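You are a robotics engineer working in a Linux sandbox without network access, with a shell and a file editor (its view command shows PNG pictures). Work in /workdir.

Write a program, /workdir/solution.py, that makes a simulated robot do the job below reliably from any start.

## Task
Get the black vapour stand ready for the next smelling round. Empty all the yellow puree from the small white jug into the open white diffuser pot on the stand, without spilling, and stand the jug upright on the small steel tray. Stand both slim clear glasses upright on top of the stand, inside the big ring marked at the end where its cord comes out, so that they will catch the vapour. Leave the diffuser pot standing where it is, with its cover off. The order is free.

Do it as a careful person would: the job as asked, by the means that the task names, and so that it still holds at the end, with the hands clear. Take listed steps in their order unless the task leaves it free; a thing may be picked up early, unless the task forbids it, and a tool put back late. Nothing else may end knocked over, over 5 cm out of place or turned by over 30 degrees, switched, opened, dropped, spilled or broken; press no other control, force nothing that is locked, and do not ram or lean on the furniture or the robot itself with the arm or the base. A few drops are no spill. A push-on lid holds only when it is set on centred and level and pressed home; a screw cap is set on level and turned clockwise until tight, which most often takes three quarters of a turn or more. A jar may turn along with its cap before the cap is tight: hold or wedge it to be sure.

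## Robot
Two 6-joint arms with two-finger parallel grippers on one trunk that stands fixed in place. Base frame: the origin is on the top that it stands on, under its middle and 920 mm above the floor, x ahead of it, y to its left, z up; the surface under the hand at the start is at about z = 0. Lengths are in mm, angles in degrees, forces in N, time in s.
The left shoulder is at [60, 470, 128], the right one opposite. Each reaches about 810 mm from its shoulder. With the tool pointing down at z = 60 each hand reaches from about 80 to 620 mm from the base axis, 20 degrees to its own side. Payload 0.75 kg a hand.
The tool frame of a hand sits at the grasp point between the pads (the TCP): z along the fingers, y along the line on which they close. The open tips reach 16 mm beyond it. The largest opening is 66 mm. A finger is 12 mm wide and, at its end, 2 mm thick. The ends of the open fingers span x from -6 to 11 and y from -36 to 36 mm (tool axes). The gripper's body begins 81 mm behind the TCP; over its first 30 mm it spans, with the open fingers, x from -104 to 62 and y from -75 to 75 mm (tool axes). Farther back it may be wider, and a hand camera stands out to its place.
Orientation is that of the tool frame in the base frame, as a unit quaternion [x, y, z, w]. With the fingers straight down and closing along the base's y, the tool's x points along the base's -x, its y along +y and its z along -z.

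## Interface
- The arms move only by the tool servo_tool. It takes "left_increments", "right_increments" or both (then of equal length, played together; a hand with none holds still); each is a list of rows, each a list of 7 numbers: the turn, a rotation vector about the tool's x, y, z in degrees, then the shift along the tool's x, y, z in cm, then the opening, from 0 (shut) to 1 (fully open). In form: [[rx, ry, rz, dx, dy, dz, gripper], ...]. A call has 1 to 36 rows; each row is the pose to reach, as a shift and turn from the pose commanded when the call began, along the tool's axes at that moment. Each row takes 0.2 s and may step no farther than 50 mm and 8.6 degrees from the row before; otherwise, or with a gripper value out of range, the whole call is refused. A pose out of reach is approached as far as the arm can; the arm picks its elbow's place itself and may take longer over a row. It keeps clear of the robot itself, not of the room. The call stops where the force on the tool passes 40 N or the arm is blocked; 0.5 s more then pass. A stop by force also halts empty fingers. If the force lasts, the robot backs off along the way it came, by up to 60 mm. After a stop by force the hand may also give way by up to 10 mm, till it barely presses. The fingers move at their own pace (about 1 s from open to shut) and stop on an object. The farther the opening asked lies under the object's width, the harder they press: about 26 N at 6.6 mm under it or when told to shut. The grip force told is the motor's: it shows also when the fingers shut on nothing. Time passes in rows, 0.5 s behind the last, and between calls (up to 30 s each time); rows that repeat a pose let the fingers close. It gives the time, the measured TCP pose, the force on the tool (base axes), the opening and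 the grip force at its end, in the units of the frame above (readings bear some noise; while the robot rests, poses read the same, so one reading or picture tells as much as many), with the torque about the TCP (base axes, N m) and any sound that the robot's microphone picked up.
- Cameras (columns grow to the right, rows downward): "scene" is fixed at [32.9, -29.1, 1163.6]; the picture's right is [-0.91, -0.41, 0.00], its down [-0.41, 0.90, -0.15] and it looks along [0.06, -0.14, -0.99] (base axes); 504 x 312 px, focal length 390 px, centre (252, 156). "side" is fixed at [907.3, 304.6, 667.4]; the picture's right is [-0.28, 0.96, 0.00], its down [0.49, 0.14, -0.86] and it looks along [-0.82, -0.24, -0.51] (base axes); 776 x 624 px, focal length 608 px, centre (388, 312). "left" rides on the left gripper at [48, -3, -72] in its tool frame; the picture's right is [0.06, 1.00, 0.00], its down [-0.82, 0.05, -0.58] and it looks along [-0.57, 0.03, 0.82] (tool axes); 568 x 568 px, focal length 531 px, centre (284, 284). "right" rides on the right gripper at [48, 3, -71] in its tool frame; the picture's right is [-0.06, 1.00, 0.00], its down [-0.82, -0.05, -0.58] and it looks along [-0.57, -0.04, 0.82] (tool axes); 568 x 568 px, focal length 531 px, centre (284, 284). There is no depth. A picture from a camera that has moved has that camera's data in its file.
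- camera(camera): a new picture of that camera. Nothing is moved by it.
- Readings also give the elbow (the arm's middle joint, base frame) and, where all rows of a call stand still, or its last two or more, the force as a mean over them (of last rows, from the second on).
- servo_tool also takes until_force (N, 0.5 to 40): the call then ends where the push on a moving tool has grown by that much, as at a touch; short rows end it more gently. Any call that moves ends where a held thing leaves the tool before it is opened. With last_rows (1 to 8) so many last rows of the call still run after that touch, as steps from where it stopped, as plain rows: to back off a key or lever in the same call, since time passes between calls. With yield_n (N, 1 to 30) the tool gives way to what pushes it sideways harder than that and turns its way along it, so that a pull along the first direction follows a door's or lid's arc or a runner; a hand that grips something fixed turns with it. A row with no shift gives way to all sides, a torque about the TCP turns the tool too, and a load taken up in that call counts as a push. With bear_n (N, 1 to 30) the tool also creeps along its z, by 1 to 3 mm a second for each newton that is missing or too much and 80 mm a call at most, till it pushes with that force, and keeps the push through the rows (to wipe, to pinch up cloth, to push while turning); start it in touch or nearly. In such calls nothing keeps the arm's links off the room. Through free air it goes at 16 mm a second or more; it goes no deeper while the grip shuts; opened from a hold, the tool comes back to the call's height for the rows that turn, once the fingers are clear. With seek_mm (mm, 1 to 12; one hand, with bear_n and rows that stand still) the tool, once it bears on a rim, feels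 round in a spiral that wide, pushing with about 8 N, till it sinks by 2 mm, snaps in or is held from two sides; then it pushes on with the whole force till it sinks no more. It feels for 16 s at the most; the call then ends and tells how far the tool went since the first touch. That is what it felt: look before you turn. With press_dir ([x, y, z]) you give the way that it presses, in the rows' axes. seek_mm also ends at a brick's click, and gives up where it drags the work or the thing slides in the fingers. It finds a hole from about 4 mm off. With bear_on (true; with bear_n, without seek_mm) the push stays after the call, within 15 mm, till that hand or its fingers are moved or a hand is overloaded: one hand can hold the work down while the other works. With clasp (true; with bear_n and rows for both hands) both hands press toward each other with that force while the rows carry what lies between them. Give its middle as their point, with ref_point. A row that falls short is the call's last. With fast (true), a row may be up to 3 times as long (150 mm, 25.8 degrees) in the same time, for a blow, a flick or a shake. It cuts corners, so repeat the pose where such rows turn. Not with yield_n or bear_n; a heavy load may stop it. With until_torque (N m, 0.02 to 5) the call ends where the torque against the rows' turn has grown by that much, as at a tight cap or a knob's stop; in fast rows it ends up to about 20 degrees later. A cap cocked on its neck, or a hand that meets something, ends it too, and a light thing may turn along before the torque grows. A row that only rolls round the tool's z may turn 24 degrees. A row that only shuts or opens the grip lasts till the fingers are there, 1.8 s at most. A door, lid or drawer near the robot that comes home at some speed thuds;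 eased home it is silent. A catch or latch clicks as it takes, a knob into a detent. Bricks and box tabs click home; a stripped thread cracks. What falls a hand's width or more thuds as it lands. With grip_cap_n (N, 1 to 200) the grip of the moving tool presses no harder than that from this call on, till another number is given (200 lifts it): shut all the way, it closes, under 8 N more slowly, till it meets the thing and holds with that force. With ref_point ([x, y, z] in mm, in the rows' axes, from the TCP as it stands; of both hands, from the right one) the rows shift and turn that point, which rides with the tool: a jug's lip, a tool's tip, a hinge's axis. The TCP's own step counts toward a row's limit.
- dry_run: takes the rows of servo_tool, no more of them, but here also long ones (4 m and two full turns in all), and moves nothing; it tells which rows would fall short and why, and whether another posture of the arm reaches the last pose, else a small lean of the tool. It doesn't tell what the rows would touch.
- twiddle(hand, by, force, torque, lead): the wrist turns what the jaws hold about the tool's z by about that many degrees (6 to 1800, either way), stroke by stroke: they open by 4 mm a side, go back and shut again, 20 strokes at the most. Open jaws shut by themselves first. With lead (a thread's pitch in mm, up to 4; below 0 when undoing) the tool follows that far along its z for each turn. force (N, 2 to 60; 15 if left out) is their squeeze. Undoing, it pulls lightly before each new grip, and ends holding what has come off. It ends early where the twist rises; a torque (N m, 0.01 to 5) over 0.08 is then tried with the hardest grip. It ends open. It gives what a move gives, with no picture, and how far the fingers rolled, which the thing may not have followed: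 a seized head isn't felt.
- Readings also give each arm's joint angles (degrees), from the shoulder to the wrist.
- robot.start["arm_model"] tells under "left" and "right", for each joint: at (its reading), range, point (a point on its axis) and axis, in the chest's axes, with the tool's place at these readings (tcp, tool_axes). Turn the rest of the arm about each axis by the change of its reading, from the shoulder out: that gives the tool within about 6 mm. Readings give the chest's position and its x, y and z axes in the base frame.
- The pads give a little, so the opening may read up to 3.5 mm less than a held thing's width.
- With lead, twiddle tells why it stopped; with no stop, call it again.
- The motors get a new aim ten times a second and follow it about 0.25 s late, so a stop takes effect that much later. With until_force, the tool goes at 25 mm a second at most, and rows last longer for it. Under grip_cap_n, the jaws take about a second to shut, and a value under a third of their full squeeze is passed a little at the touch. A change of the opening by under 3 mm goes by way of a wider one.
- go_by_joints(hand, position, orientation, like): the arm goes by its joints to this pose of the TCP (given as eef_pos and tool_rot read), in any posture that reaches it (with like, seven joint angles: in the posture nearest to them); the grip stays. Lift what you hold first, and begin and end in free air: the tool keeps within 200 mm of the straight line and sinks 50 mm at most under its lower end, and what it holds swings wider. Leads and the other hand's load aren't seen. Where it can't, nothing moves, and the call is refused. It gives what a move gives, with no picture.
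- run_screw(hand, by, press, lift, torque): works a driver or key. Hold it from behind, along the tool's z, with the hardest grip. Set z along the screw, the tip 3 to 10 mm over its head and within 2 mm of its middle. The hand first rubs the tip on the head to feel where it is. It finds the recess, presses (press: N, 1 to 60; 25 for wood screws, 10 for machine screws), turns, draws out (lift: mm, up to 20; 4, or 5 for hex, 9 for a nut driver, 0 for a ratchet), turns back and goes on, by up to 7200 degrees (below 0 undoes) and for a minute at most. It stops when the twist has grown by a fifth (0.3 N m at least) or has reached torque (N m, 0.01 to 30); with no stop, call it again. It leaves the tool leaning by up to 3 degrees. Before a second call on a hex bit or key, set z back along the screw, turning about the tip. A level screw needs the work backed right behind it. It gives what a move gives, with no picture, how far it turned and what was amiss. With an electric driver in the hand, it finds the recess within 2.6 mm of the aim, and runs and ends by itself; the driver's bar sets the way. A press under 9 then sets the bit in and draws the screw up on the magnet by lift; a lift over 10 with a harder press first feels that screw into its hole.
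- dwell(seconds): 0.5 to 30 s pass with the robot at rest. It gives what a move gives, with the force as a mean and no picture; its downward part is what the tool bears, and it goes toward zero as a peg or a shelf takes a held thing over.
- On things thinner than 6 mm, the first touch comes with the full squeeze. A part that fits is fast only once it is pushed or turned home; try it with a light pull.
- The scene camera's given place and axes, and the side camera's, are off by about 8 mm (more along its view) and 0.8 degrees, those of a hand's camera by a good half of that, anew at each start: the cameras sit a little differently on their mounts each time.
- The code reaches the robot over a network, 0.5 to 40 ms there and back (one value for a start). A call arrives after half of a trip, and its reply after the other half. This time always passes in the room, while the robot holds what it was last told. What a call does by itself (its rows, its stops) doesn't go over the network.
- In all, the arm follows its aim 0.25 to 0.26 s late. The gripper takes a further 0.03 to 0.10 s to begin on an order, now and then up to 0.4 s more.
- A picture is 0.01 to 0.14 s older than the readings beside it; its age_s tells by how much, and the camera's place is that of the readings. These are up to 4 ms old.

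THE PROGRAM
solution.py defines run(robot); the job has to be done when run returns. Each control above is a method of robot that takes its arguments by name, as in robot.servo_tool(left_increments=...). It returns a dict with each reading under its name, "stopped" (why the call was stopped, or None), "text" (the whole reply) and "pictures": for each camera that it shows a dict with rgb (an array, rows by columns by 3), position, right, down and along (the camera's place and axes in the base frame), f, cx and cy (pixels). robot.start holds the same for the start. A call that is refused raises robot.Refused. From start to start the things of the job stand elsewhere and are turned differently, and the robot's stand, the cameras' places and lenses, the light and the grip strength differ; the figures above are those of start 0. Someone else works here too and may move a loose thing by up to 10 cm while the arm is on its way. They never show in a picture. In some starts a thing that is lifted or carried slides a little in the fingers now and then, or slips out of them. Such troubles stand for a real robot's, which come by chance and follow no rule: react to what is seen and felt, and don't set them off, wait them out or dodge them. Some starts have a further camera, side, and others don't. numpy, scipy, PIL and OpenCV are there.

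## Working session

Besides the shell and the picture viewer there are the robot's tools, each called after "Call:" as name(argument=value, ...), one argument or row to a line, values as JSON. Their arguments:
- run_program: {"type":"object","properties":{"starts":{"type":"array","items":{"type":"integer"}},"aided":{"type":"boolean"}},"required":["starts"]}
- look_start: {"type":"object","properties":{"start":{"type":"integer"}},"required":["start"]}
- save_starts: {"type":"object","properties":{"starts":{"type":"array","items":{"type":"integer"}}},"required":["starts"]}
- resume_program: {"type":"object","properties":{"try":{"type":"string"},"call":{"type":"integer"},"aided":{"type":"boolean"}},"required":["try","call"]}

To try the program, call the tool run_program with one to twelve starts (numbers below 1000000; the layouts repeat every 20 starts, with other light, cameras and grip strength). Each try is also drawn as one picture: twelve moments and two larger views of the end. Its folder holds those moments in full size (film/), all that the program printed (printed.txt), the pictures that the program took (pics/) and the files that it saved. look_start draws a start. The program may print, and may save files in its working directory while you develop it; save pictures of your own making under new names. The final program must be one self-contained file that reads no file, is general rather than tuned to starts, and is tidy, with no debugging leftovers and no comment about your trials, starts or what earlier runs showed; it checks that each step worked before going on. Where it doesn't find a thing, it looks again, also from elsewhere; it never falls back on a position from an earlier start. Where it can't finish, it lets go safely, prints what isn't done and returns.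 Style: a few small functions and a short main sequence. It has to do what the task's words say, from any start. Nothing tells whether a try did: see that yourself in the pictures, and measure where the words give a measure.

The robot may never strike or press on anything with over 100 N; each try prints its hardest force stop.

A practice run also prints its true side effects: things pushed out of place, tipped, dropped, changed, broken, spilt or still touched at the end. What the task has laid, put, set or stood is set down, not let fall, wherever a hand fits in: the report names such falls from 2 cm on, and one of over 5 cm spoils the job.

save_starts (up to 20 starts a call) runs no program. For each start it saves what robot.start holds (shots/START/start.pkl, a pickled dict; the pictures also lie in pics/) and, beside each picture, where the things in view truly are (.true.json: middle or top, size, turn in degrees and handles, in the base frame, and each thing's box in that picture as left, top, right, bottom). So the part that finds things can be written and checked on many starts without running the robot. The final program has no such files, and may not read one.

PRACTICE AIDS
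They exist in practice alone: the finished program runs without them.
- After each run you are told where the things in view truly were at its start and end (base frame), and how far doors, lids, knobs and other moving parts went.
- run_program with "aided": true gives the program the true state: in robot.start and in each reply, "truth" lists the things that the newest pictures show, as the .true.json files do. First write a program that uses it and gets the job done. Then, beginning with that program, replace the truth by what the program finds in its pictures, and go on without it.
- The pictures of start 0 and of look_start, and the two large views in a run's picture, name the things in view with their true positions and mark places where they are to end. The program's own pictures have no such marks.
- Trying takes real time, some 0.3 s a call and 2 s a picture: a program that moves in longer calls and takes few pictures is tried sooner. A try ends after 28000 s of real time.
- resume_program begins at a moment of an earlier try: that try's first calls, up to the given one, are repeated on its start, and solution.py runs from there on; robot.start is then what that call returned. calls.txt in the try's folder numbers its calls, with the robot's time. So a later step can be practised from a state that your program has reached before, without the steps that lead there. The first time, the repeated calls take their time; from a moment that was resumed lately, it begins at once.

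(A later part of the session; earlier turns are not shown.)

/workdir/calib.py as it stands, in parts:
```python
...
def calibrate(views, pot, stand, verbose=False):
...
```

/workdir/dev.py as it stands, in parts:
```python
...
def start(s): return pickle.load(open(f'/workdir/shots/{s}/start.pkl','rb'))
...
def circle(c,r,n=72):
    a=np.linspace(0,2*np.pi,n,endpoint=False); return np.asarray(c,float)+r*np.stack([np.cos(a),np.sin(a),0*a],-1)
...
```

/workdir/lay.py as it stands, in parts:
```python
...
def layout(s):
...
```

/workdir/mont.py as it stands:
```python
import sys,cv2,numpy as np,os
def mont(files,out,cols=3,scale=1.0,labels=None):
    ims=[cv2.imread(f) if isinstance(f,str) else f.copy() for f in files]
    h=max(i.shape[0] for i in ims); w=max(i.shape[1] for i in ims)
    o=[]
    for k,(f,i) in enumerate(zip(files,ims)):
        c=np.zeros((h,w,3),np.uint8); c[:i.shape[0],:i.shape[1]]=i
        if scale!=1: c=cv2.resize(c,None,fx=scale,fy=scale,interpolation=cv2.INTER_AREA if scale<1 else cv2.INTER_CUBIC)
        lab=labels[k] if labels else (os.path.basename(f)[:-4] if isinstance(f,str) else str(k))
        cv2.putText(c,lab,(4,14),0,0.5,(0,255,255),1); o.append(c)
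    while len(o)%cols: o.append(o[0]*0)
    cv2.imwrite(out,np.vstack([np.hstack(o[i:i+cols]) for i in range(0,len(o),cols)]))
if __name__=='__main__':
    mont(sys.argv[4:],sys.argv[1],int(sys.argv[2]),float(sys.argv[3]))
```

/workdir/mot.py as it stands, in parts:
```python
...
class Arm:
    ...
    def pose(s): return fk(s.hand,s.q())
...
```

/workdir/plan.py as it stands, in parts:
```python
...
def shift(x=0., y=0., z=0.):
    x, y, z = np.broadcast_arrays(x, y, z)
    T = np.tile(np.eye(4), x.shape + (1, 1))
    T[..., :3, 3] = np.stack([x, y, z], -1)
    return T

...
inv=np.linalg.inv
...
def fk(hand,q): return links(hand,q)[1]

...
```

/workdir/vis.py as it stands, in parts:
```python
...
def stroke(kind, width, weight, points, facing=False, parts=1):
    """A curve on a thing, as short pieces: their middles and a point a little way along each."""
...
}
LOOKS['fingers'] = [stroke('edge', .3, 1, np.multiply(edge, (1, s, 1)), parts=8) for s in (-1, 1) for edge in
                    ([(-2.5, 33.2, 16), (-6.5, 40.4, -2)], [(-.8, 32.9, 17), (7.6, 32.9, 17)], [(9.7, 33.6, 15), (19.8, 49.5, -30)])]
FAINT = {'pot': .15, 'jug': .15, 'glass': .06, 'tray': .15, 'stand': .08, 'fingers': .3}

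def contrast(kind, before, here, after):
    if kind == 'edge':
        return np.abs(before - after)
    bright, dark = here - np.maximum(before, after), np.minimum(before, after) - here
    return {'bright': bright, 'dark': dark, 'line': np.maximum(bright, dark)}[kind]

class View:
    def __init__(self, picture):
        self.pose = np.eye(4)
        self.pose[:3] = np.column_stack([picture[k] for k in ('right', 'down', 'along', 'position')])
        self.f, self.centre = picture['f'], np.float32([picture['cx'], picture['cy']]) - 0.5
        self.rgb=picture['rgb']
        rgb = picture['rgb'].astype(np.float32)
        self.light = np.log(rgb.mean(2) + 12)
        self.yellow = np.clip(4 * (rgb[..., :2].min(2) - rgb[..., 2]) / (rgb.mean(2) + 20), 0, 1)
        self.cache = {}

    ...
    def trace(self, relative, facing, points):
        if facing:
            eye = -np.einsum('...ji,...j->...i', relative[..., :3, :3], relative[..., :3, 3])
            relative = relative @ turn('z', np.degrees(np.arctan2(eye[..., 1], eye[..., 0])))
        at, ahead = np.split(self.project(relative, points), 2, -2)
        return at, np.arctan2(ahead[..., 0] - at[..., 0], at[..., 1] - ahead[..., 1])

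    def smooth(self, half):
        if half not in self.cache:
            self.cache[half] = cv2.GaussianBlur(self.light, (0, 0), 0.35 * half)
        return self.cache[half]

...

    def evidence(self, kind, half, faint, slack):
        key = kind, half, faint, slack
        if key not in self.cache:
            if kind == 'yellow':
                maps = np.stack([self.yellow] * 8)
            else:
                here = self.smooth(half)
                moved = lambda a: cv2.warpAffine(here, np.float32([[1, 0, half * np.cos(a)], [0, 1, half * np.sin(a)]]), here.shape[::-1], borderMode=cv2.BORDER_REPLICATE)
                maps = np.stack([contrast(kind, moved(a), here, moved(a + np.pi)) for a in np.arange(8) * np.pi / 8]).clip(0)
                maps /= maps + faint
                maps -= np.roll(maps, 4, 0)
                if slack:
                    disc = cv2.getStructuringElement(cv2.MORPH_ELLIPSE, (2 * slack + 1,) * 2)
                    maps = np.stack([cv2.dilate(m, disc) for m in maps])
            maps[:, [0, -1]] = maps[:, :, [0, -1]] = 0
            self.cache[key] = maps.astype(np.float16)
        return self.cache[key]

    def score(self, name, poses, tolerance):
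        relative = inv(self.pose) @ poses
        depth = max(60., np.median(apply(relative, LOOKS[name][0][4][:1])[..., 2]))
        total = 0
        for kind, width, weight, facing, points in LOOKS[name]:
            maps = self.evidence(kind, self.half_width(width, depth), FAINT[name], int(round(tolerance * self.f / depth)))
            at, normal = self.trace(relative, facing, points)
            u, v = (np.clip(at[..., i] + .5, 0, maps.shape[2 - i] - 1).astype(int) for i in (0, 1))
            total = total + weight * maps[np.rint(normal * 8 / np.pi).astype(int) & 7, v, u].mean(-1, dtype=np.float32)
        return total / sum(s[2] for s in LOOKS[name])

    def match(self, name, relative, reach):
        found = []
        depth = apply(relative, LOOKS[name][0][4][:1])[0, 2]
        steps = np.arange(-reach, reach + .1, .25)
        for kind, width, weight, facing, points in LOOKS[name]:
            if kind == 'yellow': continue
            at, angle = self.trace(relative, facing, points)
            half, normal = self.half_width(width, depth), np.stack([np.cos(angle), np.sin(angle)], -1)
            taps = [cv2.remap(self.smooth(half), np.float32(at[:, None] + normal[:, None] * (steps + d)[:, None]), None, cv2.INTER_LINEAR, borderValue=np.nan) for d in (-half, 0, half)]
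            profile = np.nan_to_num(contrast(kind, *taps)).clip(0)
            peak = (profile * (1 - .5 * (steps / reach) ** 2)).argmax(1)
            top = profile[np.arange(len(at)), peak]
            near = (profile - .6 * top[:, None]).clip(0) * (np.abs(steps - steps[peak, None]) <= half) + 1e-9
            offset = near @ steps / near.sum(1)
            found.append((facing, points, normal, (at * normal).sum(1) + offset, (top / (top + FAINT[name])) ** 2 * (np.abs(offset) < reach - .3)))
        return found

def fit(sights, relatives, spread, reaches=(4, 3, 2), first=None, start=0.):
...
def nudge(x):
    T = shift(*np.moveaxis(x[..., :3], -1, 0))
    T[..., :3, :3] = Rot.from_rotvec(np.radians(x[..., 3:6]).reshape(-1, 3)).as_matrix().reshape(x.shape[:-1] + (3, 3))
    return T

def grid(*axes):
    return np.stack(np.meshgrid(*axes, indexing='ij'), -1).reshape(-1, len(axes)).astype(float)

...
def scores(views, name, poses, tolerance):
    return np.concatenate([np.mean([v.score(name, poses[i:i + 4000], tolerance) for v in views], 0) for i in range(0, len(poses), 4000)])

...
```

```bash
cd /workdir && cat > cal5.py <<'E'
from calib import *
import pickle
from dev import *
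from lay import layout
np.set_printoptions(precision=2,suppress=True,linewidth=200)
def mk(p,c,r=None):
    v=View(p); v.told=v.pose.copy(); v.camera=c; v.joints=None if r is None else np.delete(r[c+'_joint angles'],2); return v
out=[]
for s in(0,1,10):
    L=pickle.load(open(f'runs/005_start{s}/log.pkl','rb')); o=layout(s); o['pot']=o['pot']@shift(z=-75.)
    views=[mk(start(s)['pictures'][c],c) for c in('scene','side')]+[mk(e[5]['pictures'][e[1]],e[1],e[4]) for e in L]
    things,err=calibrate(views,o['pot'],o['stand'])
    for v in views[2:]:
        P=v.pose; x=fit([(v,'stand'),(v,'pot')],lambda x:[inv(P@nudge(x))@things[n] for n in('stand','pot')],np.array([5,5,5,1,1,1.]),(6,4,3,2,2)); P=P@nudge(x)
        m={n:v.match(n,inv(P)@things[n],2.5) for n in('stand','pot')}
        F=inv(nudge(err[v.camera][1]))@inv(v.told)@fk(v.camera,v.joints)
        sp=shift(*grid(*[np.arange(-6, 6.1, 1.)] * 3).T); v.pose=np.eye(4); F=F@sp[v.score('fingers',F@sp,.7).argmax()]
        F=F@nudge(fit([(v,'fingers')],lambda x:[F@nudge(x)],np.array([5,5,5,.01,.01,.4]),(8,5,3)))
        m['fingers']=v.match('fingers',F,3)
        out.append(dict(s=s,h=v.camera,q=v.joints,told=v.told,pose=P,m=m,F=F,things=things,f=v.f,c=v.centre))
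        M=inv(v.told)@fk(v.camera,v.joints)@inv(F)
        r=np.hstack([((v.trace(inv(P)@things['stand'],0,f[1])[0]*f[2]).sum(-1)-f[3])[f[4]>.15] for f in m['stand'][:8]])
        print(s,v.camera,v.joints,x,'mount',M[:3,3],len(r),np.median(np.abs(r)).round(2)); v.cache={}
pickle.dump(out,open('obs.pkl','wb'))
E
OMP_NUM_THREADS=1 python3 cal5.py | cut -c1-170
```

```text
0 right [ 64.5  14.6  65.5  11.3 101.1  60.5] [-0.5  -0.56 -0.85 -0.05  0.13 -0.55] mount [ 1.58 -2.76 -0.29] 127 0.13
0 right [ 50.1  13.   66.5   7.5  90.3 -42.3] [-0.86  1.13  0.13  0.13  0.08  0.05] mount [ 2.59 -2.67 -1.34] 195 0.28
0 right [ 61.7  22.4  55.   -7.2 104.1 -57.6] [ 0.5   1.05 -0.4   0.21 -0.02 -0.08] mount [ 1.68 -2.87 -0.34] 221 0.3
0 right [ 57.2   3.4  82.4   1.3  95.1 -31.8] [ 1.86  0.11  0.02  0.04 -0.23 -0.2 ] mount [ 1.72 -2.49 -0.93] 211 0.26
0 right [ 48.3   4.8  75.7   3.4  95.6 -57.1] [ 0.23  0.4  -0.39  0.03 -0.01 -0.06] mount [-0.91 -0.95 -6.82] 246 0.31
0 right [ 49.7  16.9  52.8   2.1 110.3 -59.7] [-0.19  0.37 -0.26  0.04  0.05  0.01] mount [ 1.74 -3.15 -0.18] 259 0.32
0 right [58.2 16.8 63.6 16.1 94.1 96.2] [-0.91  2.32 -0.65  0.41  0.12  0.27] mount [ 1.55 -2.36 -0.  ] 110 0.2
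0 right [ 45.2  23.9  34.3 -11.2 117.6 -99.7] [-0.76 -0.22 -0.89  0.03  0.07 -0.02] mount [ 1.78 -2.9  -0.15] 264 0.24
0 right [ 39.8  -1.8  84.9   6.8  89.8 -53.6] [-0.4   0.47 -0.5   0.02  0.01 -0.11] mount [-0.15 -1.56 -5.09] 252 0.27
0 right [ 63.5  29.6  33.3 -20.7 112.3 -91.2] [-0.41  0.66  0.4   0.08  0.05 -0.08] mount [ 1.89 -2.61 -0.2 ] 246 0.3
0 right [ 72.8 -24.6  99.3   0.   99.8  27.7] [ 1.89 -1.54 -1.3  -0.16 -0.3  -0.06] mount [ 1.74 -2.41 -0.58] 154 0.2
0 right [ 56.2   5.3  75.9  -3.2 102.3 -22.3] [ 0.43  0.14  0.06  0.   -0.12 -0.19] mount [ 1.83 -2.56 -0.67] 221 0.3
0 right [ 47.6  20.1  48.4   0.9 112.6 -63.9] [-0.28  0.23 -0.16  0.03  0.01 -0.02] mount [ 1.86 -3.16  0.07] 270 0.31
0 right [ 85.8 -20.8 104.6 -13.9  84.6  19. ] [ 3.07 -0.56 -0.97 -0.07 -0.3  -0.09] mount [ 1.55 -2.64 -0.71] 180 0.25
0 right [  0.3 -19.4  90.9  -0.2 109.2  -0.1] [-0.34  0.77  0.3  -0.24 -0.14  0.09] mount [ 1.29 -2.33 -0.24] 0 nan
0 left [ 57.4 -11.9  98.   -1.6  87.6  -5.2] [-0.6   0.35  0.04  0.04  0.06  0.1 ] mount [ 1.9  -2.11  3.05] 265 0.37
0 left [ 46.9   8.6  70.2   4.9  94.5 -53.7] [ 2.08  1.62 -0.09  0.15 -0.29 -0.12] mount [ 2.09 -3.31  2.64] 220 0.29
0 left [ 27.6  -7.3  71.4   3.3 116.  -71.6] [ 1.18  1.6  -2.12  0.16 -0.1   0.04] mount [ 2.18 -2.89  2.75] 274 0.25
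0 left [ 70.7 -20.9  94.3  -1.7 104.7  25.8] [-0.98 -0.29 -0.83 -0.02  0.14  0.12] mount [ 1.78 -2.26  2.63] 273 0.26
0 left [ 64.6  24.   36.7  19.6 111.9 113.6] [ 3.2  -1.01  0.   -0.14 -0.45 -0.12] mount [-0.14 -1.73  2.59] 248 0.38
0 left [ 55.8  29.2  44.5 -12.6 111.4 -92.7] [ 2.68  0.34  1.11 -0.01 -0.53  0.08] mount [ 1.69 -4.18  2.35] 183 0.41
0 left [ 58.9  -1.7  64.6   2.8 114.9  -8.4] [-1.44  1.79 -0.59  0.12  0.06  0.1 ] mount [ 1.81 -2.27  3.19] 245 0.35
0 left [  40.4   31.5   35.1    0.7  114.5 -105.3] [ 1.28 -2.84  0.83 -0.4  -0.23 -0.13] mount [ 1.52 -3.9   1.96] 214 0.31
0 left [66.   8.4 76.3  2.  98.4 51.9] [-1.95 -2.32  1.44 -0.45  0.43  0.  ] mount [ 1.02 -1.83  3.06] 198 0.46
0 left [ 39.4  23.2  54.   10.3 102.4 -79.8] [ 2.83 -0.38  0.09 -0.12 -0.38 -0.25] mount [ 1.89 -3.42  1.8 ] 203 0.24
0 left [ 82.  -15.4 101.  -10.3  90.6  65. ] [-1.41 -1.22 -0.1  -0.18  0.35  0.01] mount [-1.55 -0.62 -4.02] 211 0.25
0 left [ 43.1  19.1  54.2  -4.1 105.5 -97.1] [ 1.86 -2.73  0.77 -0.39 -0.36 -0.13] mount [ 1.19 -4.05  2.06] 226 0.28
0 left [ 58.4  -8.   90.8  -0.1 101.1   3.1] [-1.01  0.07 -0.05  0.    0.17  0.14] mount [ 1.77 -2.34  2.95] 274 0.34
0 left [ 46.7  -5.5  81.6  -5.  107.6 -57. ] [ 0.32  0.72 -0.66  0.13 -0.09 -0.03] mount [ 2.03 -2.86  2.22] 268 0.3
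0 left [  0.2 -18.1  89.9  -0.3 109.3  -0.2] [0. 0. 0. 0. 0. 0.] mount [ 1.05 -1.42  3.09] 0 nan
1 right [ 46.8  -5.   94.7  15.4  73.5 -52.5] [-0.17 -0.21 -0.36 -0.09  0.07  0.11] mount [ 1.68 -0.75  5.03] 172 0.2
1 right [72.3 17.4 59.4 -4.2 97.1 20.3] [ 0.81  0.87  0.88  0.09 -0.14  0.13] mount [ 9.65 -1.79 -0.23] 163 0.27
1 right [ 52.7  26.7  42.7   3.9 108.8 -50.1] [-1.2  -0.28  0.22 -0.04  0.17  0.12] mount [ 1.14 -1.02  3.12] 266 0.26
1 right [ 48.9  18.   54.9   4.7 106.9 -39.4] [-1.38 -0.46  0.34 -0.04  0.12 -0.  ] mount [ 3.94 -2.13 10.32] 252 0.22
1 right [ 68.7  24.3  45.4   1.3 104.5   0.7] [ 0.48  1.38  0.12  0.17 -0.06  0.04] mount [ 4.65 -2.31 10.24] 191 0.39
1 right [ 44.8  -0.7  91.3  15.7  74.6 -55.5] [-0.6  -0.62 -0.08 -0.11  0.09  0.08] mount [ 5.93 -1.27  5.14] 197 0.2
1 right [ 60.8  29.1  39.3   5.4 107.9 -16.2] [-0.09  1.21  0.55  0.15  0.06  0.05] mount [ 4.22 -2.38 10.55] 232 0.34
1 right [ 55.7   9.8  56.9   3.  110.4 -34.8] [-0.75  0.31 -0.69  0.02  0.13  0.08] mount [ 2.96 -1.59  8.64] 247 0.24
1 right [ 35.2 -13.3 103.5  20.8  76.8 -49.1] [-1.29 -0.07 -0.4  -0.01  0.14  0.16] mount [ 3.85 -2.66 10.88] 142 0.2
1 right [ 32.5  12.2  72.9  21.2  93.4 -65.3] [-1.22 -0.5  -0.32 -0.07  0.12  0.04] mount [ 3.15 -2.52  9.74] 247 0.24
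1 right [ 56.2  14.6  61.    4.9  94.9 -42.9] [-0.34  0.56 -0.07  0.    0.11  0.09] mount [ 3.58 -2.38 10.34] 227 0.3
1 right [ 54.4   6.7  70.7   1.  101.6 -27.1] [-0.39 -0.7  -0.23 -0.01  0.03 -0.09] mount [ 2.9  -1.31  6.82] 215 0.23
1 right [ 69.2  -1.3  65.1  -1.1 115.3   4.8] [ 0.61 -1.63 -0.32 -0.14 -0.11 -0.12] mount [ 4.68 -1.91 10.46] 183 0.26
1 right [ 59.5   2.6  84.3   4.2  70.3 -38.6] [ 0.6   1.44 -1.5   0.1  -0.06 -0.18] mount [ 4.68 -2.24  9.15] 156 0.41
1 right [  0.1 -18.1  90.    0.1 109.   -0.1] [0. 0. 0. 0. 0. 0.] mount [ 5.95 -2.56  9.78] 0 nan
1 left [ 44.3 -18.3 105.4   9.7  80.9 -34.2] [ 1.5   2.42  0.06  0.29 -0.26 -0.25] mount [ 0.56 -0.57  1.66] 216 0.34
1 left [ 88.6 -52.  128.8 -16.6  82.1  35. ] [-0.21  0.91 -0.4   0.15  0.1  -0.15] mount [-0.35 -0.87 -0.62] 265 0.28
1 left [ 55.  -10.   83.5   8.5 114.6  35.2] [-2.07  0.2   0.    0.04  0.35 -0.02] mount [ 0.68 -1.84  0.72] 232 0.35
1 left [ 50.7 -17.7  91.5  -1.6 113.5  12.4] [-0.9   0.59 -0.06  0.11  0.25 -0.06] mount [ 0.72 -1.41  0.97] 216 0.24
1 left [-16.1 -29.9 114.4  16.2  96.4 -93.3] [ 2.49  0.63 -1.7   0.16 -0.28 -0.1 ] mount [-1.16 -0.1  -4.36] 279 0.25
1 left [  45.6  -12.9   98.3  -16.4   90.3 -101.6] [ 2.08 -1.75 -0.2  -0.34 -0.39 -0.07] mount [ 1.81 -0.5   1.66] 206 0.4
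1 left [ 54.7   3.6  81.5   9.6  87.5 109.2] [-1.69  1.38 -0.85  0.25  0.24  0.01] mount [ 2.31 -2.08  0.56] 150 0.41
1 left [ 34.6   0.4  80.5   8.   97.2 -78.8] [ 4.4  -0.71 -0.26 -0.18 -0.61 -0.34] mount [ 0.79 -0.78  1.68] 254 0.26
1 left [ 37.3  17.1  51.7  -2.  112.  -83.4] [ 4.49 -1.13  0.87 -0.24 -0.64 -0.24] mount [ 0.59 -0.35  2.  ] 223 0.25
1 left [ 67.8 -12.8  97.1  -5.   91.9  14.4] [ 0.1   1.57  0.54  0.24 -0.06 -0.11] mount [ 0.78 -1.32  1.46] 214 0.39
1 left [ 59.4   6.5  63.4  -3.4 113.9 -30.6] [ 1.56  3.02  0.01  0.33 -0.32 -0.16] mount [ 0.42 -0.93  1.75] 207 0.38
1 left [ 40.9  30.8  34.4   3.2 116.2 -88.6] [ 4.89 -2.34  1.37 -0.36 -0.73 -0.29] mount [ 1.39 -0.94  2.22] 194 0.26
1 left [69.5  1.2 81.8 -0.2 98.6 74. ] [ 0.44  0.2   0.15  0.06 -0.12  0.06] mount [ 1.07 -2.4   0.69] 218 0.42
1 left [ 66.9  -2.6  83.7   7.3 106.7  67.6] [-0.03  0.87 -0.28  0.16  0.03  0.  ] mount [ 1.25 -1.83  0.64] 184 0.34
1 left [  0.1 -18.1  90.1   0.1 109.1   0.1] [-0.9   0.77  3.28 -0.44  0.07  0.22] mount [ 1.46 -1.78  1.48] 4 0.83
10 right [ 46.4  -7.6  91.2  17.1  84.7 -25.9] [-2.81  2.33 -2.14  0.18  0.23  0.01] mount [ 2.99 -4.21  3.24] 186 0.26
10 right [ 27.4  -0.6  91.1  25.2  79.  -92.6] [-3.95  0.87 -4.04  0.12  0.36  0.23] mount [ 3.04 -5.25  2.9 ] 182 0.17
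10 right [ 68.4  26.9  45.8   0.6 110.9   9.3] [ 1.78 -1.43  0.14 -0.24 -0.27 -0.28] mount [ 2.61 -4.41  4.21] 213 0.3
10 right [ 58.5  16.2  54.3  -3.3 113.2 -32.7] [ 0.27  1.72 -1.03  0.23 -0.16 -0.33] mount [ 2.57 -4.9   3.22] 249 0.24
10 right [66.6  0.9 82.9 -1.3 91.7 -0.9] [-0.22 -0.14 -1.43 -0.02 -0.05 -0.4 ] mount [ 1.83 -4.43  3.84] 198 0.26
10 right [ 45.    8.8  72.4   8.8  94.1 -57.7] [-2.26  2.23 -1.99  0.29  0.23 -0.05] mount [ 3.49 -5.13  3.97] 235 0.21
10 right [ 52.6   6.2  79.8   7.   77.1 -44. ] [-1.46  1.75 -1.51  0.12  0.38 -0.01] mount [ 3.48 -5.17  3.84] 192 0.3
10 right [ 60.9  27.4  45.3 -10.2 109.5 -59.5] [ 0.44  1.99 -0.33  0.37  0.02 -0.17] mount [ 3.34 -5.3   3.86] 255 0.24
10 right [ 67.7   9.9  60.    0.3 112.6   6.1] [ 0.74 -0.78 -0.78 -0.18 -0.22 -0.38] mount [ 2.25 -3.99  4.06] 212 0.26
10 right [68.4 -0.8 83.3 -0.4 89.6 -3.1] [-0.15 -0.17 -1.83  0.01  0.01 -0.35] mount [ 2.49 -4.22  3.31] 183 0.26
10 right [ 66.7  31.6  40.5  -2.  117.2  -0.4] [ 2.01 -0.93  0.49 -0.17 -0.42 -0.23] mount [ 2.21 -4.08  3.84] 214 0.35
10 right [ 67.8  11.   62.8  -0.8 106.5  -4. ] [ 1.08 -0.7  -0.55 -0.09 -0.14 -0.35] mount [ 2.99 -4.25  3.74] 205 0.33
10 right [ 53.5   8.   68.4  13.   94.  -29. ] [-0.71  2.06 -1.88  0.22  0.18  0.01] mount [ 2.93 -4.47  3.27] 205 0.31
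10 right [ 33.4  12.7  72.6  23.3  82.8 -76. ] [-4.3   2.21 -2.22  0.17  0.39  0.32] mount [ 2.77 -4.48  2.87] 172 0.21
10 right [  0.2 -17.9  89.9   0.  109.2  -0.2] [0. 0. 0. 0. 0. 0.] mount [ 3.   -3.22  4.05] 0 nan
10 left [ 43.5 -16.9  90.4   2.2 104.8 -18. ] [-0.67  1.7  -0.48  0.21  0.14 -0.06] mount [ 1.06 -2.78  3.97] 259 0.43
10 left [ 53.5 -17.9  92.1 -13.7 111.8 -41.9] [-1.37  0.91 -0.69  0.17  0.16 -0.01] mount [ 0.98 -2.99  4.14] 287 0.32
10 left [ 51.5 -11.5  98.4   2.  104.8  26.1] [-2.31 -0.2   0.72  0.02  0.57 -0.08] mount [ 1.54 -2.36  4.26] 200 0.33
10 left [ 27.4  -6.4  93.3   6.5  94.3 -69.6] [ 0.5   0.12 -0.37  0.07 -0.07 -0.12] mount [ 0.85 -3.28  3.63] 266 0.34
10 left [ 55.4 -10.   76.5  -0.4 111.6 -14.5] [-0.74  1.88 -0.82  0.23  0.1  -0.05] mount [ 1.43 -3.14  3.84] 238 0.35
10 left [  42.6   19.9   51.5   -8.5  107.4 -108.9] [ 0.61 -2.39  0.42 -0.42 -0.12 -0.1 ] mount [-0.04 -3.23  3.52] 214 0.3
10 left [ 71.3  -1.5  78.9   6.5 106.5  73.3] [ 0.13 -0.56  0.18 -0.04  0.02  0.02] mount [ 1.44 -2.3   4.78] 220 0.37
10 left [ 24.3  -1.4  81.2  13.5  97.7 -75. ] [ 1.38  1.23 -0.54  0.17 -0.15 -0.14] mount [ 0.8  -3.39  4.12] 239 0.27
10 left [ 63.4  -1.8  82.    1.  105.4  27.9] [-2.57  1.47  0.15  0.23  0.4   0.03] mount [ 1.21 -2.84  4.62] 191 0.41
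10 left [ 71.7 -25.5 111.5  -8.1  87.   40.7] [-1.97  0.22  0.59  0.05  0.35 -0.08] mount [ 1.27 -2.6   4.23] 205 0.43
10 left [ 68.6  13.1  62.6   1.3 111.5  40.5] [-2.37 -0.64  0.43 -0.13  0.3   0.14] mount [ 1.27 -2.62  4.86] 181 0.56
10 left [ 48.9   0.5  85.1   8.1 108.8  54.8] [ 1.09  2.32  0.48  0.3  -0.28  0.43] mount [ 1.07 -2.17  5.15] 163 0.22
10 left [ 51.3   2.7  72.9   0.  105.5 -34. ] [-0.01  3.32 -0.33  0.39 -0.05 -0.11] mount [ 0.69 -2.85  4.19] 198 0.36
10 left [  42.8    2.8   68.1  -15.4  100.5 -108.8] [ 0.82 -1.68 -0.33 -0.24 -0.13 -0.  ] mount [ 0.08 -3.22  3.74] 243 0.35
10 left [  0.2 -18.   90.   -0.2 109.3   0. ] [ 0.59  1.96  0.89 -0.75 -0.08  0.27] mount [ 1.33 -1.61  4.74] 6 0.84
numpy/_core/fromnumeric.py:3860: RuntimeWarning: Mean of empty slice.
  return _methods._mean(a, axis=axis, dtype=dtype,
numpy/_core/_methods.py:144: RuntimeWarning: invalid value encountered in scalar divide
  ret = ret.dtype.type(ret / rcount)
```

```bash
cd /workdir && python3 - <<'E'
s=open('vis.py').read()
a=s.index("def contrast("); b=s.index("class View")
s=s[:a]+'''def contrast(kind, before, here, after):
    bright, dark = here - np.maximum(before, after), np.minimum(before, after) - here
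    return {'bright': bright, 'dark': dark, 'line': np.maximum(bright, dark), 'step': after - before, 'edge': np.abs(after - before)}[kind].clip(0)

'''+s[b:]
a=s.index("    def evidence("); b=s.index("    def score(")
s=s[:a]+'''    def evidence(self, kind, half, faint, slack):
        key = kind, half, faint, slack
        if key not in self.cache:
            if kind in self.tints:
                maps = self.tints[kind][None].copy()
            else:
                here = self.smooth(half)
                taps = [cv2.warpAffine(here, np.float32([[1, 0, half * np.cos(a)], [0, 1, half * np.sin(a)]]), here.shape[::-1],
                                       borderMode=cv2.BORDER_REPLICATE) for a in np.arange(16) * np.pi / 8]
                maps = np.stack([contrast(kind, taps[k], here, taps[k - 8]) for k in range(16 if kind == 'step' else 8)])
                maps -= np.maximum(np.roll(maps, 4, 0), np.roll(maps, -4, 0))
                maps /= np.abs(maps) + faint
                disc = cv2.getStructuringElement(cv2.MORPH_ELLIPSE, (2 * slack + 1,) * 2)
                maps = np.stack([cv2.dilate(m, disc) for m in maps])
            maps[:, [0, -1]] = maps[:, :, [0, -1]] = 0
            self.cache[key] = np.int8(maps * 127)
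        return self.cache[key]

'''+s[b:]
s=s.replace("maps[np.rint(normal * 8 / np.pi).astype(int) & 7, v, u].mean(-1, dtype=np.float32)","maps[np.rint(normal * 8 / np.pi).astype(int) % len(maps), v, u].mean(-1) / 127")
s=s.replace("""        self.yellow = np.clip(4 * (rgb[..., :2].min(2) - rgb[..., 2]) / (rgb.mean(2) + 20), 0, 1)""","""        self.tints = {'yellow': np.clip(4 * (rgb[..., :2].min(2) - rgb[..., 2]) / (rgb.mean(2) + 20) - .4, 0, 1),
                      'white': np.clip(2 * (self.light - np.median(self.light)), 0, 1)}""")
s=s.replace("if kind == 'yellow': continue","if kind in self.tints: continue").replace("np.nan_to_num(contrast(kind, *taps)).clip(0)","np.nan_to_num(contrast(kind, *taps))")
s=s.replace("""stroke('edge', .3, 1, np.multiply(edge, (1, s, 1)), parts=8)""","""stroke('step', .5, 1, np.multiply(edge, (1, s, 1))[::s], parts=8)""").replace("[(-2.5, 33.2, 16), (-6.5, 40.4, -2)]","[(-6.5, 40.4, -2), (-2.5, 33.2, 16)]")
open('vis.py','w').write(s)
E
cat > t3.py <<'E'
from calib import *
import pickle
from dev import *
np.set_printoptions(precision=2,suppress=True,linewidth=200)
def mk(p,c,r=None):
    v=View(p); v.told=v.pose.copy(); v.camera=c; v.joints=None if r is None else np.delete(r[c+'_joint angles'],2); return v
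FF={}
for s in(0,1,10):
  L=pickle.load(open(f'runs/005_start{s}/log.pkl','rb'))
  for h in('left','right'):
    E=[e for e in L if e[1]==h]; o=[]
    for sel in([0],[1],[4],[7],[0,3,6,9,12],[1,4,7,10,13],range(14)):
        v=mk(dict(E[sel[0]][5]['pictures'][h],rgb=np.mean([E[i][5]['pictures'][h]['rgb'] for i in sel],0)),h,E[sel[0]][4]); T=fk(h,v.joints)
        spots=T@shift(*grid(*[np.arange(-10, 10.1, 1.)] * 2, np.arange(-13.5, 14, 1.5)).T); P=spots[scores([v],'fingers',spots,.7).argmax()]
        P=P@nudge(fit([(v,'fingers')],lambda x:[inv(v.pose)@P@nudge(x)],np.array([5,5,5,.01,.01,.4]),(8,5,3)))
        M=inv(v.told)@T@inv(P)@v.pose; o.append('%s %.2f'%(M[:3,3].round(1),scores([v],'fingers',P[None],0)[0]))
    print(s,h,*o); FF[s,h]=v.match('fingers',inv(v.pose)@P,3)
pickle.dump(FF,open('ff.pkl','wb'))
E
OMP_NUM_THREADS=1 python3 t3.py
```

```text
0 left [-6.8  8.8 -0.2] 0.13 [-7.1  6.1  1.2] -0.03 [-9.6 14.9 -4.9] 0.18 [ -9.   -3.  -14.4] 0.07 [-9.1 10.8 -9. ] 0.02 [-8.4 12.2 -1. ] 0.08 [-8.7  8.5 -1.4] 0.02
0 right [ 1.2 16.3 -7.8] 0.05 [ -8.5   6.6 -10.1] 0.15 [-9.3 -7.8 -4.8] 0.06 [-10.3   9.7 -17.1] 0.13 [ 3.2 13.6 -1.7] 0.01 [ -8.6   5.8 -10.3] 0.06 [ 2.9 12.   1.3] 0.04
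1 left [-4.5  2.  13.8] 0.07 [ -6.7   1.3 -10.1] -0.02 [-6.9 10.   3.4] 0.05 [ 4.6  2.1 -3.6] -0.00 [-10.9   7.6   1.3] 0.03 [-10.6   9.1  -5.8] 0.03 [-10.4  10.8  -3.9] 0.01
1 right [-9.6 -4.6 -5.8] 0.12 [ 8.8  0.9 -8.4] 0.02 [-8.6 -4.3 -7.4] 0.07 [-8.1 -3.7 -5.3] 0.02 [-9.4 -4.4 -6.4] 0.10 [-6.  -2.2 -7.5] 0.03 [-9.8 -4.6 -5.8] 0.06
10 left [-6.8 11.3 -2.4] 0.02 [-6.7 10.   0.8] 0.10 [-9.9  9.3 -5.2] 0.05 [ -7.   13.3 -12.5] 0.01 [-10.6   3.5   3.6] 0.07 [-10.3  10.1  -4.4] 0.05 [-10.2  10.2  -5.1] 0.03
10 right [10.6 14.4 -9.4] 0.08 [-8.2 -7.2 -6.2] 0.05 [-10.    3.4   0.2] 0.06 [10.2 10.3 -5.3] -0.01 [ 9.4 14.6 -9.1] 0.04 [ 0.2 15.8 -3.6] -0.00 [ 9.6 13.8 -7.6] 0.00
```

```bash
cd /workdir && sed -i 's/(1, s, 1))\[::s\]/(1, s, 1))[::-s]/' vis.py && OMP_NUM_THREADS=1 python3 t3.py
```

```text
0 left [ 2.3 -2.   3. ] 0.33 [ 2.5 -3.2  2.7] 0.36 [ 0.3 -1.6  2.6] 0.32 [ 2.  -3.6  2.1] 0.26 [ 2.3 -2.   3. ] 0.34 [ 2.5 -3.2  2.6] 0.34 [ 2.3 -2.   3.1] 0.34
0 right [ 1.5 -2.6 -0.2] 0.34 [ 2.6 -2.5 -1.3] 0.34 [ 2.1 -2.7 -0.5] 0.39 [ 1.7 -2.7 -0.1] 0.35 [ 1.5 -2.6 -0.2] 0.39 [ 1.9 -2.8 -0.4] 0.39 [ 1.6 -2.6 -0.2] 0.40
1 left [ 1.1 -0.9  1.7] 0.28 [ 0.8 -1.5  0.8] 0.16 [-1.8  0.3 -6.7] 0.19 [ 1.3 -1.1  1.6] 0.35 [ 1.  -0.9  1.6] 0.34 [ 0.8 -1.6  0.9] 0.33 [ 1.  -0.9  1.6] 0.34
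1 right [ 4.2 -2.1 10. ] 0.35 [10.1 -2.   0.3] 0.21 [ 5.2 -2.3 10.4] 0.31 [ 4.5 -2.3 10.5] 0.35 [ 4.2 -2.  10. ] 0.35 [ 6.3 -2.  10.3] 0.34 [ 4.2 -2.1 10. ] 0.35
10 left [-0.2 -2.8  4. ] 0.32 [-0.2 -3.1  4.2] 0.33 [ 0.3 -3.2  3.8] 0.30 [-0.4 -3.5  4.2] 0.33 [-0.1 -2.9  4. ] 0.35 [-0.2 -3.1  4.2] 0.33 [-0.1 -2.9  4. ] 0.34
10 right [ 2.3 -3.6  3.2] 0.37 [ 2.3 -4.7  2.9] 0.34 [ 1.5 -4.2  3.6] 0.32 [ 2.6 -4.8  3.8] 0.33 [ 2.3 -3.7  3.2] 0.36 [ 2.3 -4.7  2.8] 0.36 [ 2.3 -3.6  3.2] 0.36
```

```bash
cd /workdir && cat >> t3.py <<'E'
    if h=='right':
        im=np.uint8(255*(v.rgb[...,::-1]/255)**.5).copy()
        for f in FF[s,h]:
            at,_=v.trace(inv(v.pose)@P,0,f[1]); e=f[3]-(at*f[2]).sum(1); print(e,f[4].mean())
            for u in at: cv2.circle(im,(int(u[0]),int(u[1])),1,(0,255,0),-1)
        cv2.imwrite('v/a.png',cv2.resize(im,None,fx=2,fy=2))
E
sed -i '/^pickle.dump(FF/d; s/for s in(0,1,10)/for s in(1,)/' t3.py; OMP_NUM_THREADS=1 python3 t3.py
```

```text
1 left [ 1.1 -0.9  1.7] 0.28 [ 0.8 -1.5  0.8] 0.16 [-1.8  0.3 -6.7] 0.19 [ 1.3 -1.1  1.6] 0.35 [ 1.  -0.9  1.6] 0.34 [ 0.8 -1.6  0.9] 0.33 [ 1.  -0.9  1.6] 0.34
1 right [ 4.2 -2.1 10. ] 0.35 [10.1 -2.   0.3] 0.21 [ 5.2 -2.3 10.4] 0.31 [ 4.5 -2.3 10.5] 0.35 [ 4.2 -2.  10. ] 0.35 [ 6.3 -2.  10.3] 0.34 [ 4.2 -2.1 10. ] 0.35
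[ 0.    2.62  2.22  0.52 -0.7  -2.77  2.32 -0.54] 0.16147774
[-0.16 -0.16  0.02  0.05  0.05  0.09  0.02  0.1 ] 0.6634224
[-0.16  0.    0.    0.    0.    0.    0.    0.  ] 0.07929846
[ 1.2   2.88  0.74 -0.16  1.3  -2.77 -0.8   2.3 ] 0.16250038
[-0.3  -0.23 -0.2  -0.06  0.2   0.09  0.17  0.23] 0.5081186
[ 0.    0.    0.    0.    0.    0.12  0.01 -0.03] 0.20934787
```

View /workdir/v/a.png

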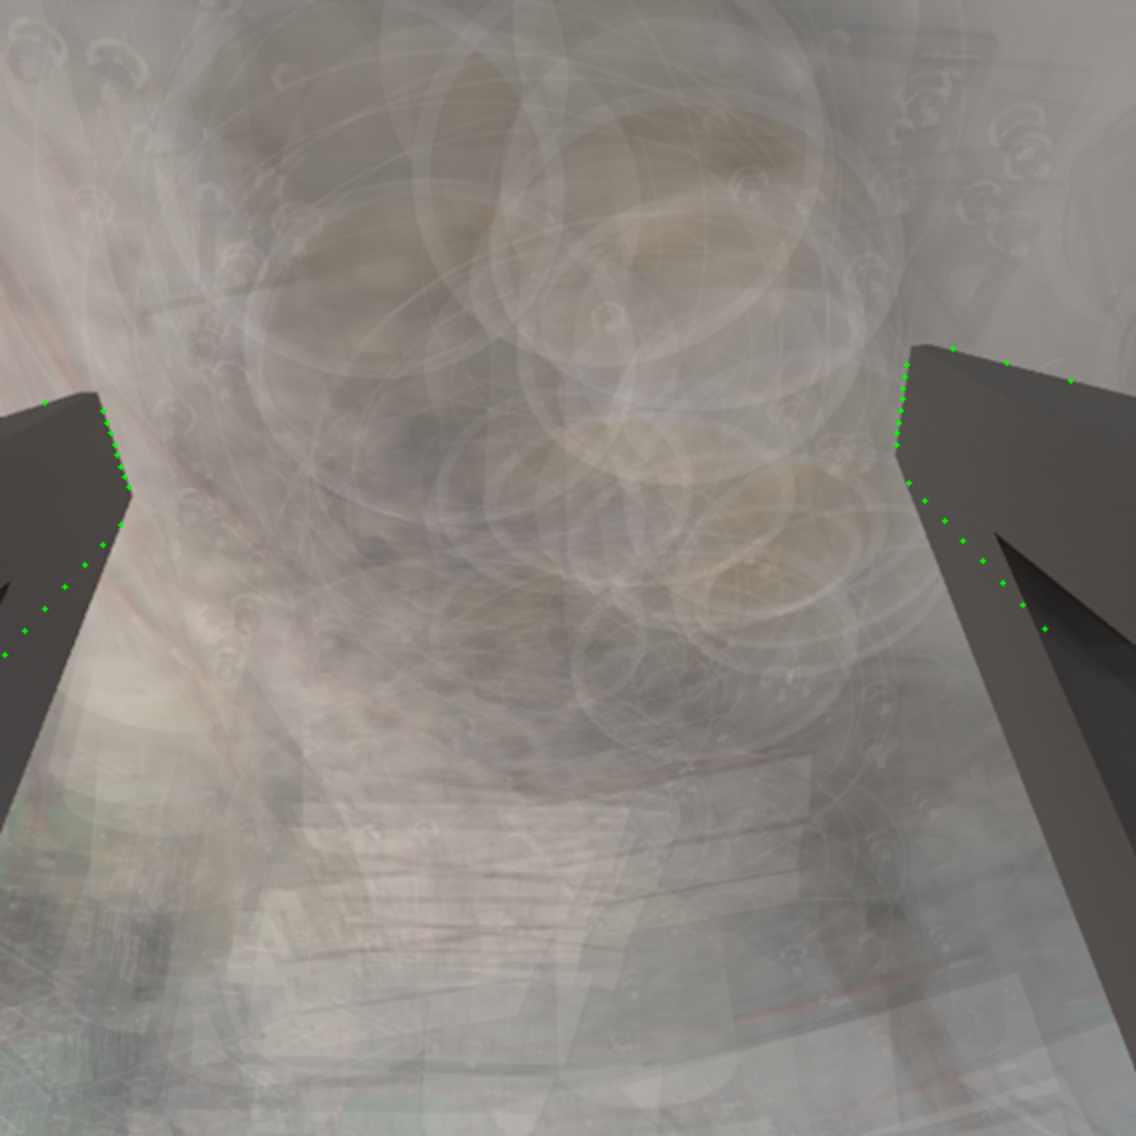

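```bash
cd /workdir && cat >> t3.py <<'E'
        Cm=inv(P)@v.pose
        def back(u,axis,val):
            d=Cm[:3,:3]@np.r_[(np.array(u)/2-284)/v.f,1]; return Cm[:3,3]+d*(val-Cm[axis,3])/d[axis]
        print(back((911,346),2,17),back((896,456),2,17),back((930,345),2,17),back((98,393),2,17),back((132,495),2,17),back((82,393),2,17))
        for z in(0,-20,-30): print(z,back((1136,1073),2,z),back((0,800),2,z),back((1136,397),2,z),back((0,418),2,z))
E
OMP_NUM_THREADS=1 python3 t3.py | tail -4
```

```text
[ 8.73 32.94 17.  ] [-1.23 32.89 17.  ] [ 8.72 34.44 17.  ] [  8.76 -32.82  17.  ] [ -0.95 -32.93  17.  ] [  8.84 -34.12  17.  ]
0 [-69.2   61.93  -0.  ] [-20.03 -44.24   0.  ] [11.94 42.42  0.  ] [ 15.05 -31.04   0.  ]
-20 [-32.7   44.51 -20.  ] [  0.67 -27.54 -20.  ] [ 22.36  31.26 -20.  ] [ 24.48 -18.59 -20.  ]
-30 [-14.44  35.79 -30.  ] [ 11.02 -19.19 -30.  ] [ 27.58  25.69 -30.  ] [ 29.19 -12.36 -30.  ]
```

```bash
cd /workdir && python3 - <<'E'
s=open('vis.py').read()
a=s.index("LOOKS['fingers']"); b=s.index("FAINT = ")
s=s[:a]+'''LOOKS['fingers'] = [stroke('step', .5, 1, np.multiply(edge, (1, s, 1))[::-s], parts=8) for s in (-1, 1) for edge in
                    ([(12.2, 36.4, 5), (9.1, 34.5, 16)], [(7.7, 32.9, 17), (0, 32.9, 17)], [(-1.4, 33, 16), (-10.2, 34.7, -15)])]
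'''+s[b:]
open('vis.py','w').write(s)
E
cat > fing2.py <<'E'
from dev import start
from vis import *
np.set_printoptions(precision=2,suppress=True,linewidth=200)
X=[];R=[];S=[]
for s in range(40):
  for h in('left','right'):
    r=start(s); v=View(r['pictures'][h]); T=np.eye(4); T[:3,:3]=Rot.from_quat(r[h+'_tool_rot']).as_matrix(); T[:3,3]=r[h+'_eef_pos']
    v.pose=inv(T)@v.pose
    P=shift(*grid(*[np.arange(-12,12.1,1.5)]*2,np.arange(-14,14.1,2)).T); P=P[scores([v],'fingers',P,1).argmax()]
    x=fit([(v,'fingers')],lambda x:[inv(v.pose)@P@nudge(x)],np.array([5,5,5,.01,.01,.4]),(10,5,3)); P=P@nudge(x); X.append(np.r_[P[:3,3],x[3:]]); S.append(scores([v],'fingers',P[None],0)[0])
    R.append([np.where(f[4]>.2,f[3]-(v.trace(inv(v.pose)@P,0,f[1])[0]*f[2]).sum(1),np.nan) for f in v.match('fingers',inv(v.pose)@P,4)])
print(np.sort(S)[[0,1,2,10,40,79]],np.mean(X,0),np.std(X,0),np.abs(X).max(0)); print(np.nanmedian(R,0)); print(np.nanstd(R,0).mean(1))
E
OMP_NUM_THREADS=1 python3 fing2.py
```

```text
[-0.08 -0.08 -0.07 -0.04  0.03  0.12] [-4.31  2.1   2.78 -0.   -0.    0.01] [ 9.44  6.52 10.78  0.    0.    0.11] [14.02 13.45 19.63  0.    0.    0.43]
[[ 0.16 -0.04  0.04 -0.22 -0.03 -0.84  0.02  0.24]
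 [-0.09 -0.17  0.07 -0.01 -0.13  0.06 -0.04 -0.04]
 [-0.61  0.09  0.23  0.95  1.15  0.33 -0.17 -0.32]
 [ 0.48  0.23 -0.12  0.03 -0.02  0.92 -0.06 -1.8 ]
 [ 1.69  0.32  0.65  1.78 -0.31 -0.71 -1.3   0.28]
 [ 0.4   0.33  0.31 -0.02 -0.29 -0.19 -0.72  1.06]]
[1.95 1.29 1.87 1.87 1.41 1.87]
```

```bash
cd /workdir && sed -i 's/(1, s, 1))\[::-s\]/(1, s, 1))[::s]/' vis.py && OMP_NUM_THREADS=1 python3 fing2.py
```

```text
[0.45 0.47 0.49 0.56 0.65 0.76] [ 0.17 -0.14 -0.81  0.   -0.    0.03] [3.12 3.09 4.65 0.   0.   0.32] [ 8.2   8.54 11.87  0.    0.    0.92]
[[ 0.23  0.12  0.04 -0.    0.01 -0.06 -0.09 -0.16]
 [ 0.08  0.07  0.04  0.   -0.01 -0.02 -0.02 -0.03]
 [-0.35 -0.15 -0.19 -0.12 -0.    0.09  0.16  0.25]
 [-0.12 -0.04  0.03  0.04  0.02  0.03 -0.07 -0.16]
 [-0.04 -0.03  0.    0.04  0.06  0.09  0.13  0.12]
 [ 0.17  0.09  0.02 -0.07 -0.18 -0.25 -0.28 -0.52]]
[0.53 0.43 0.54 0.54 0.27 0.69]
```

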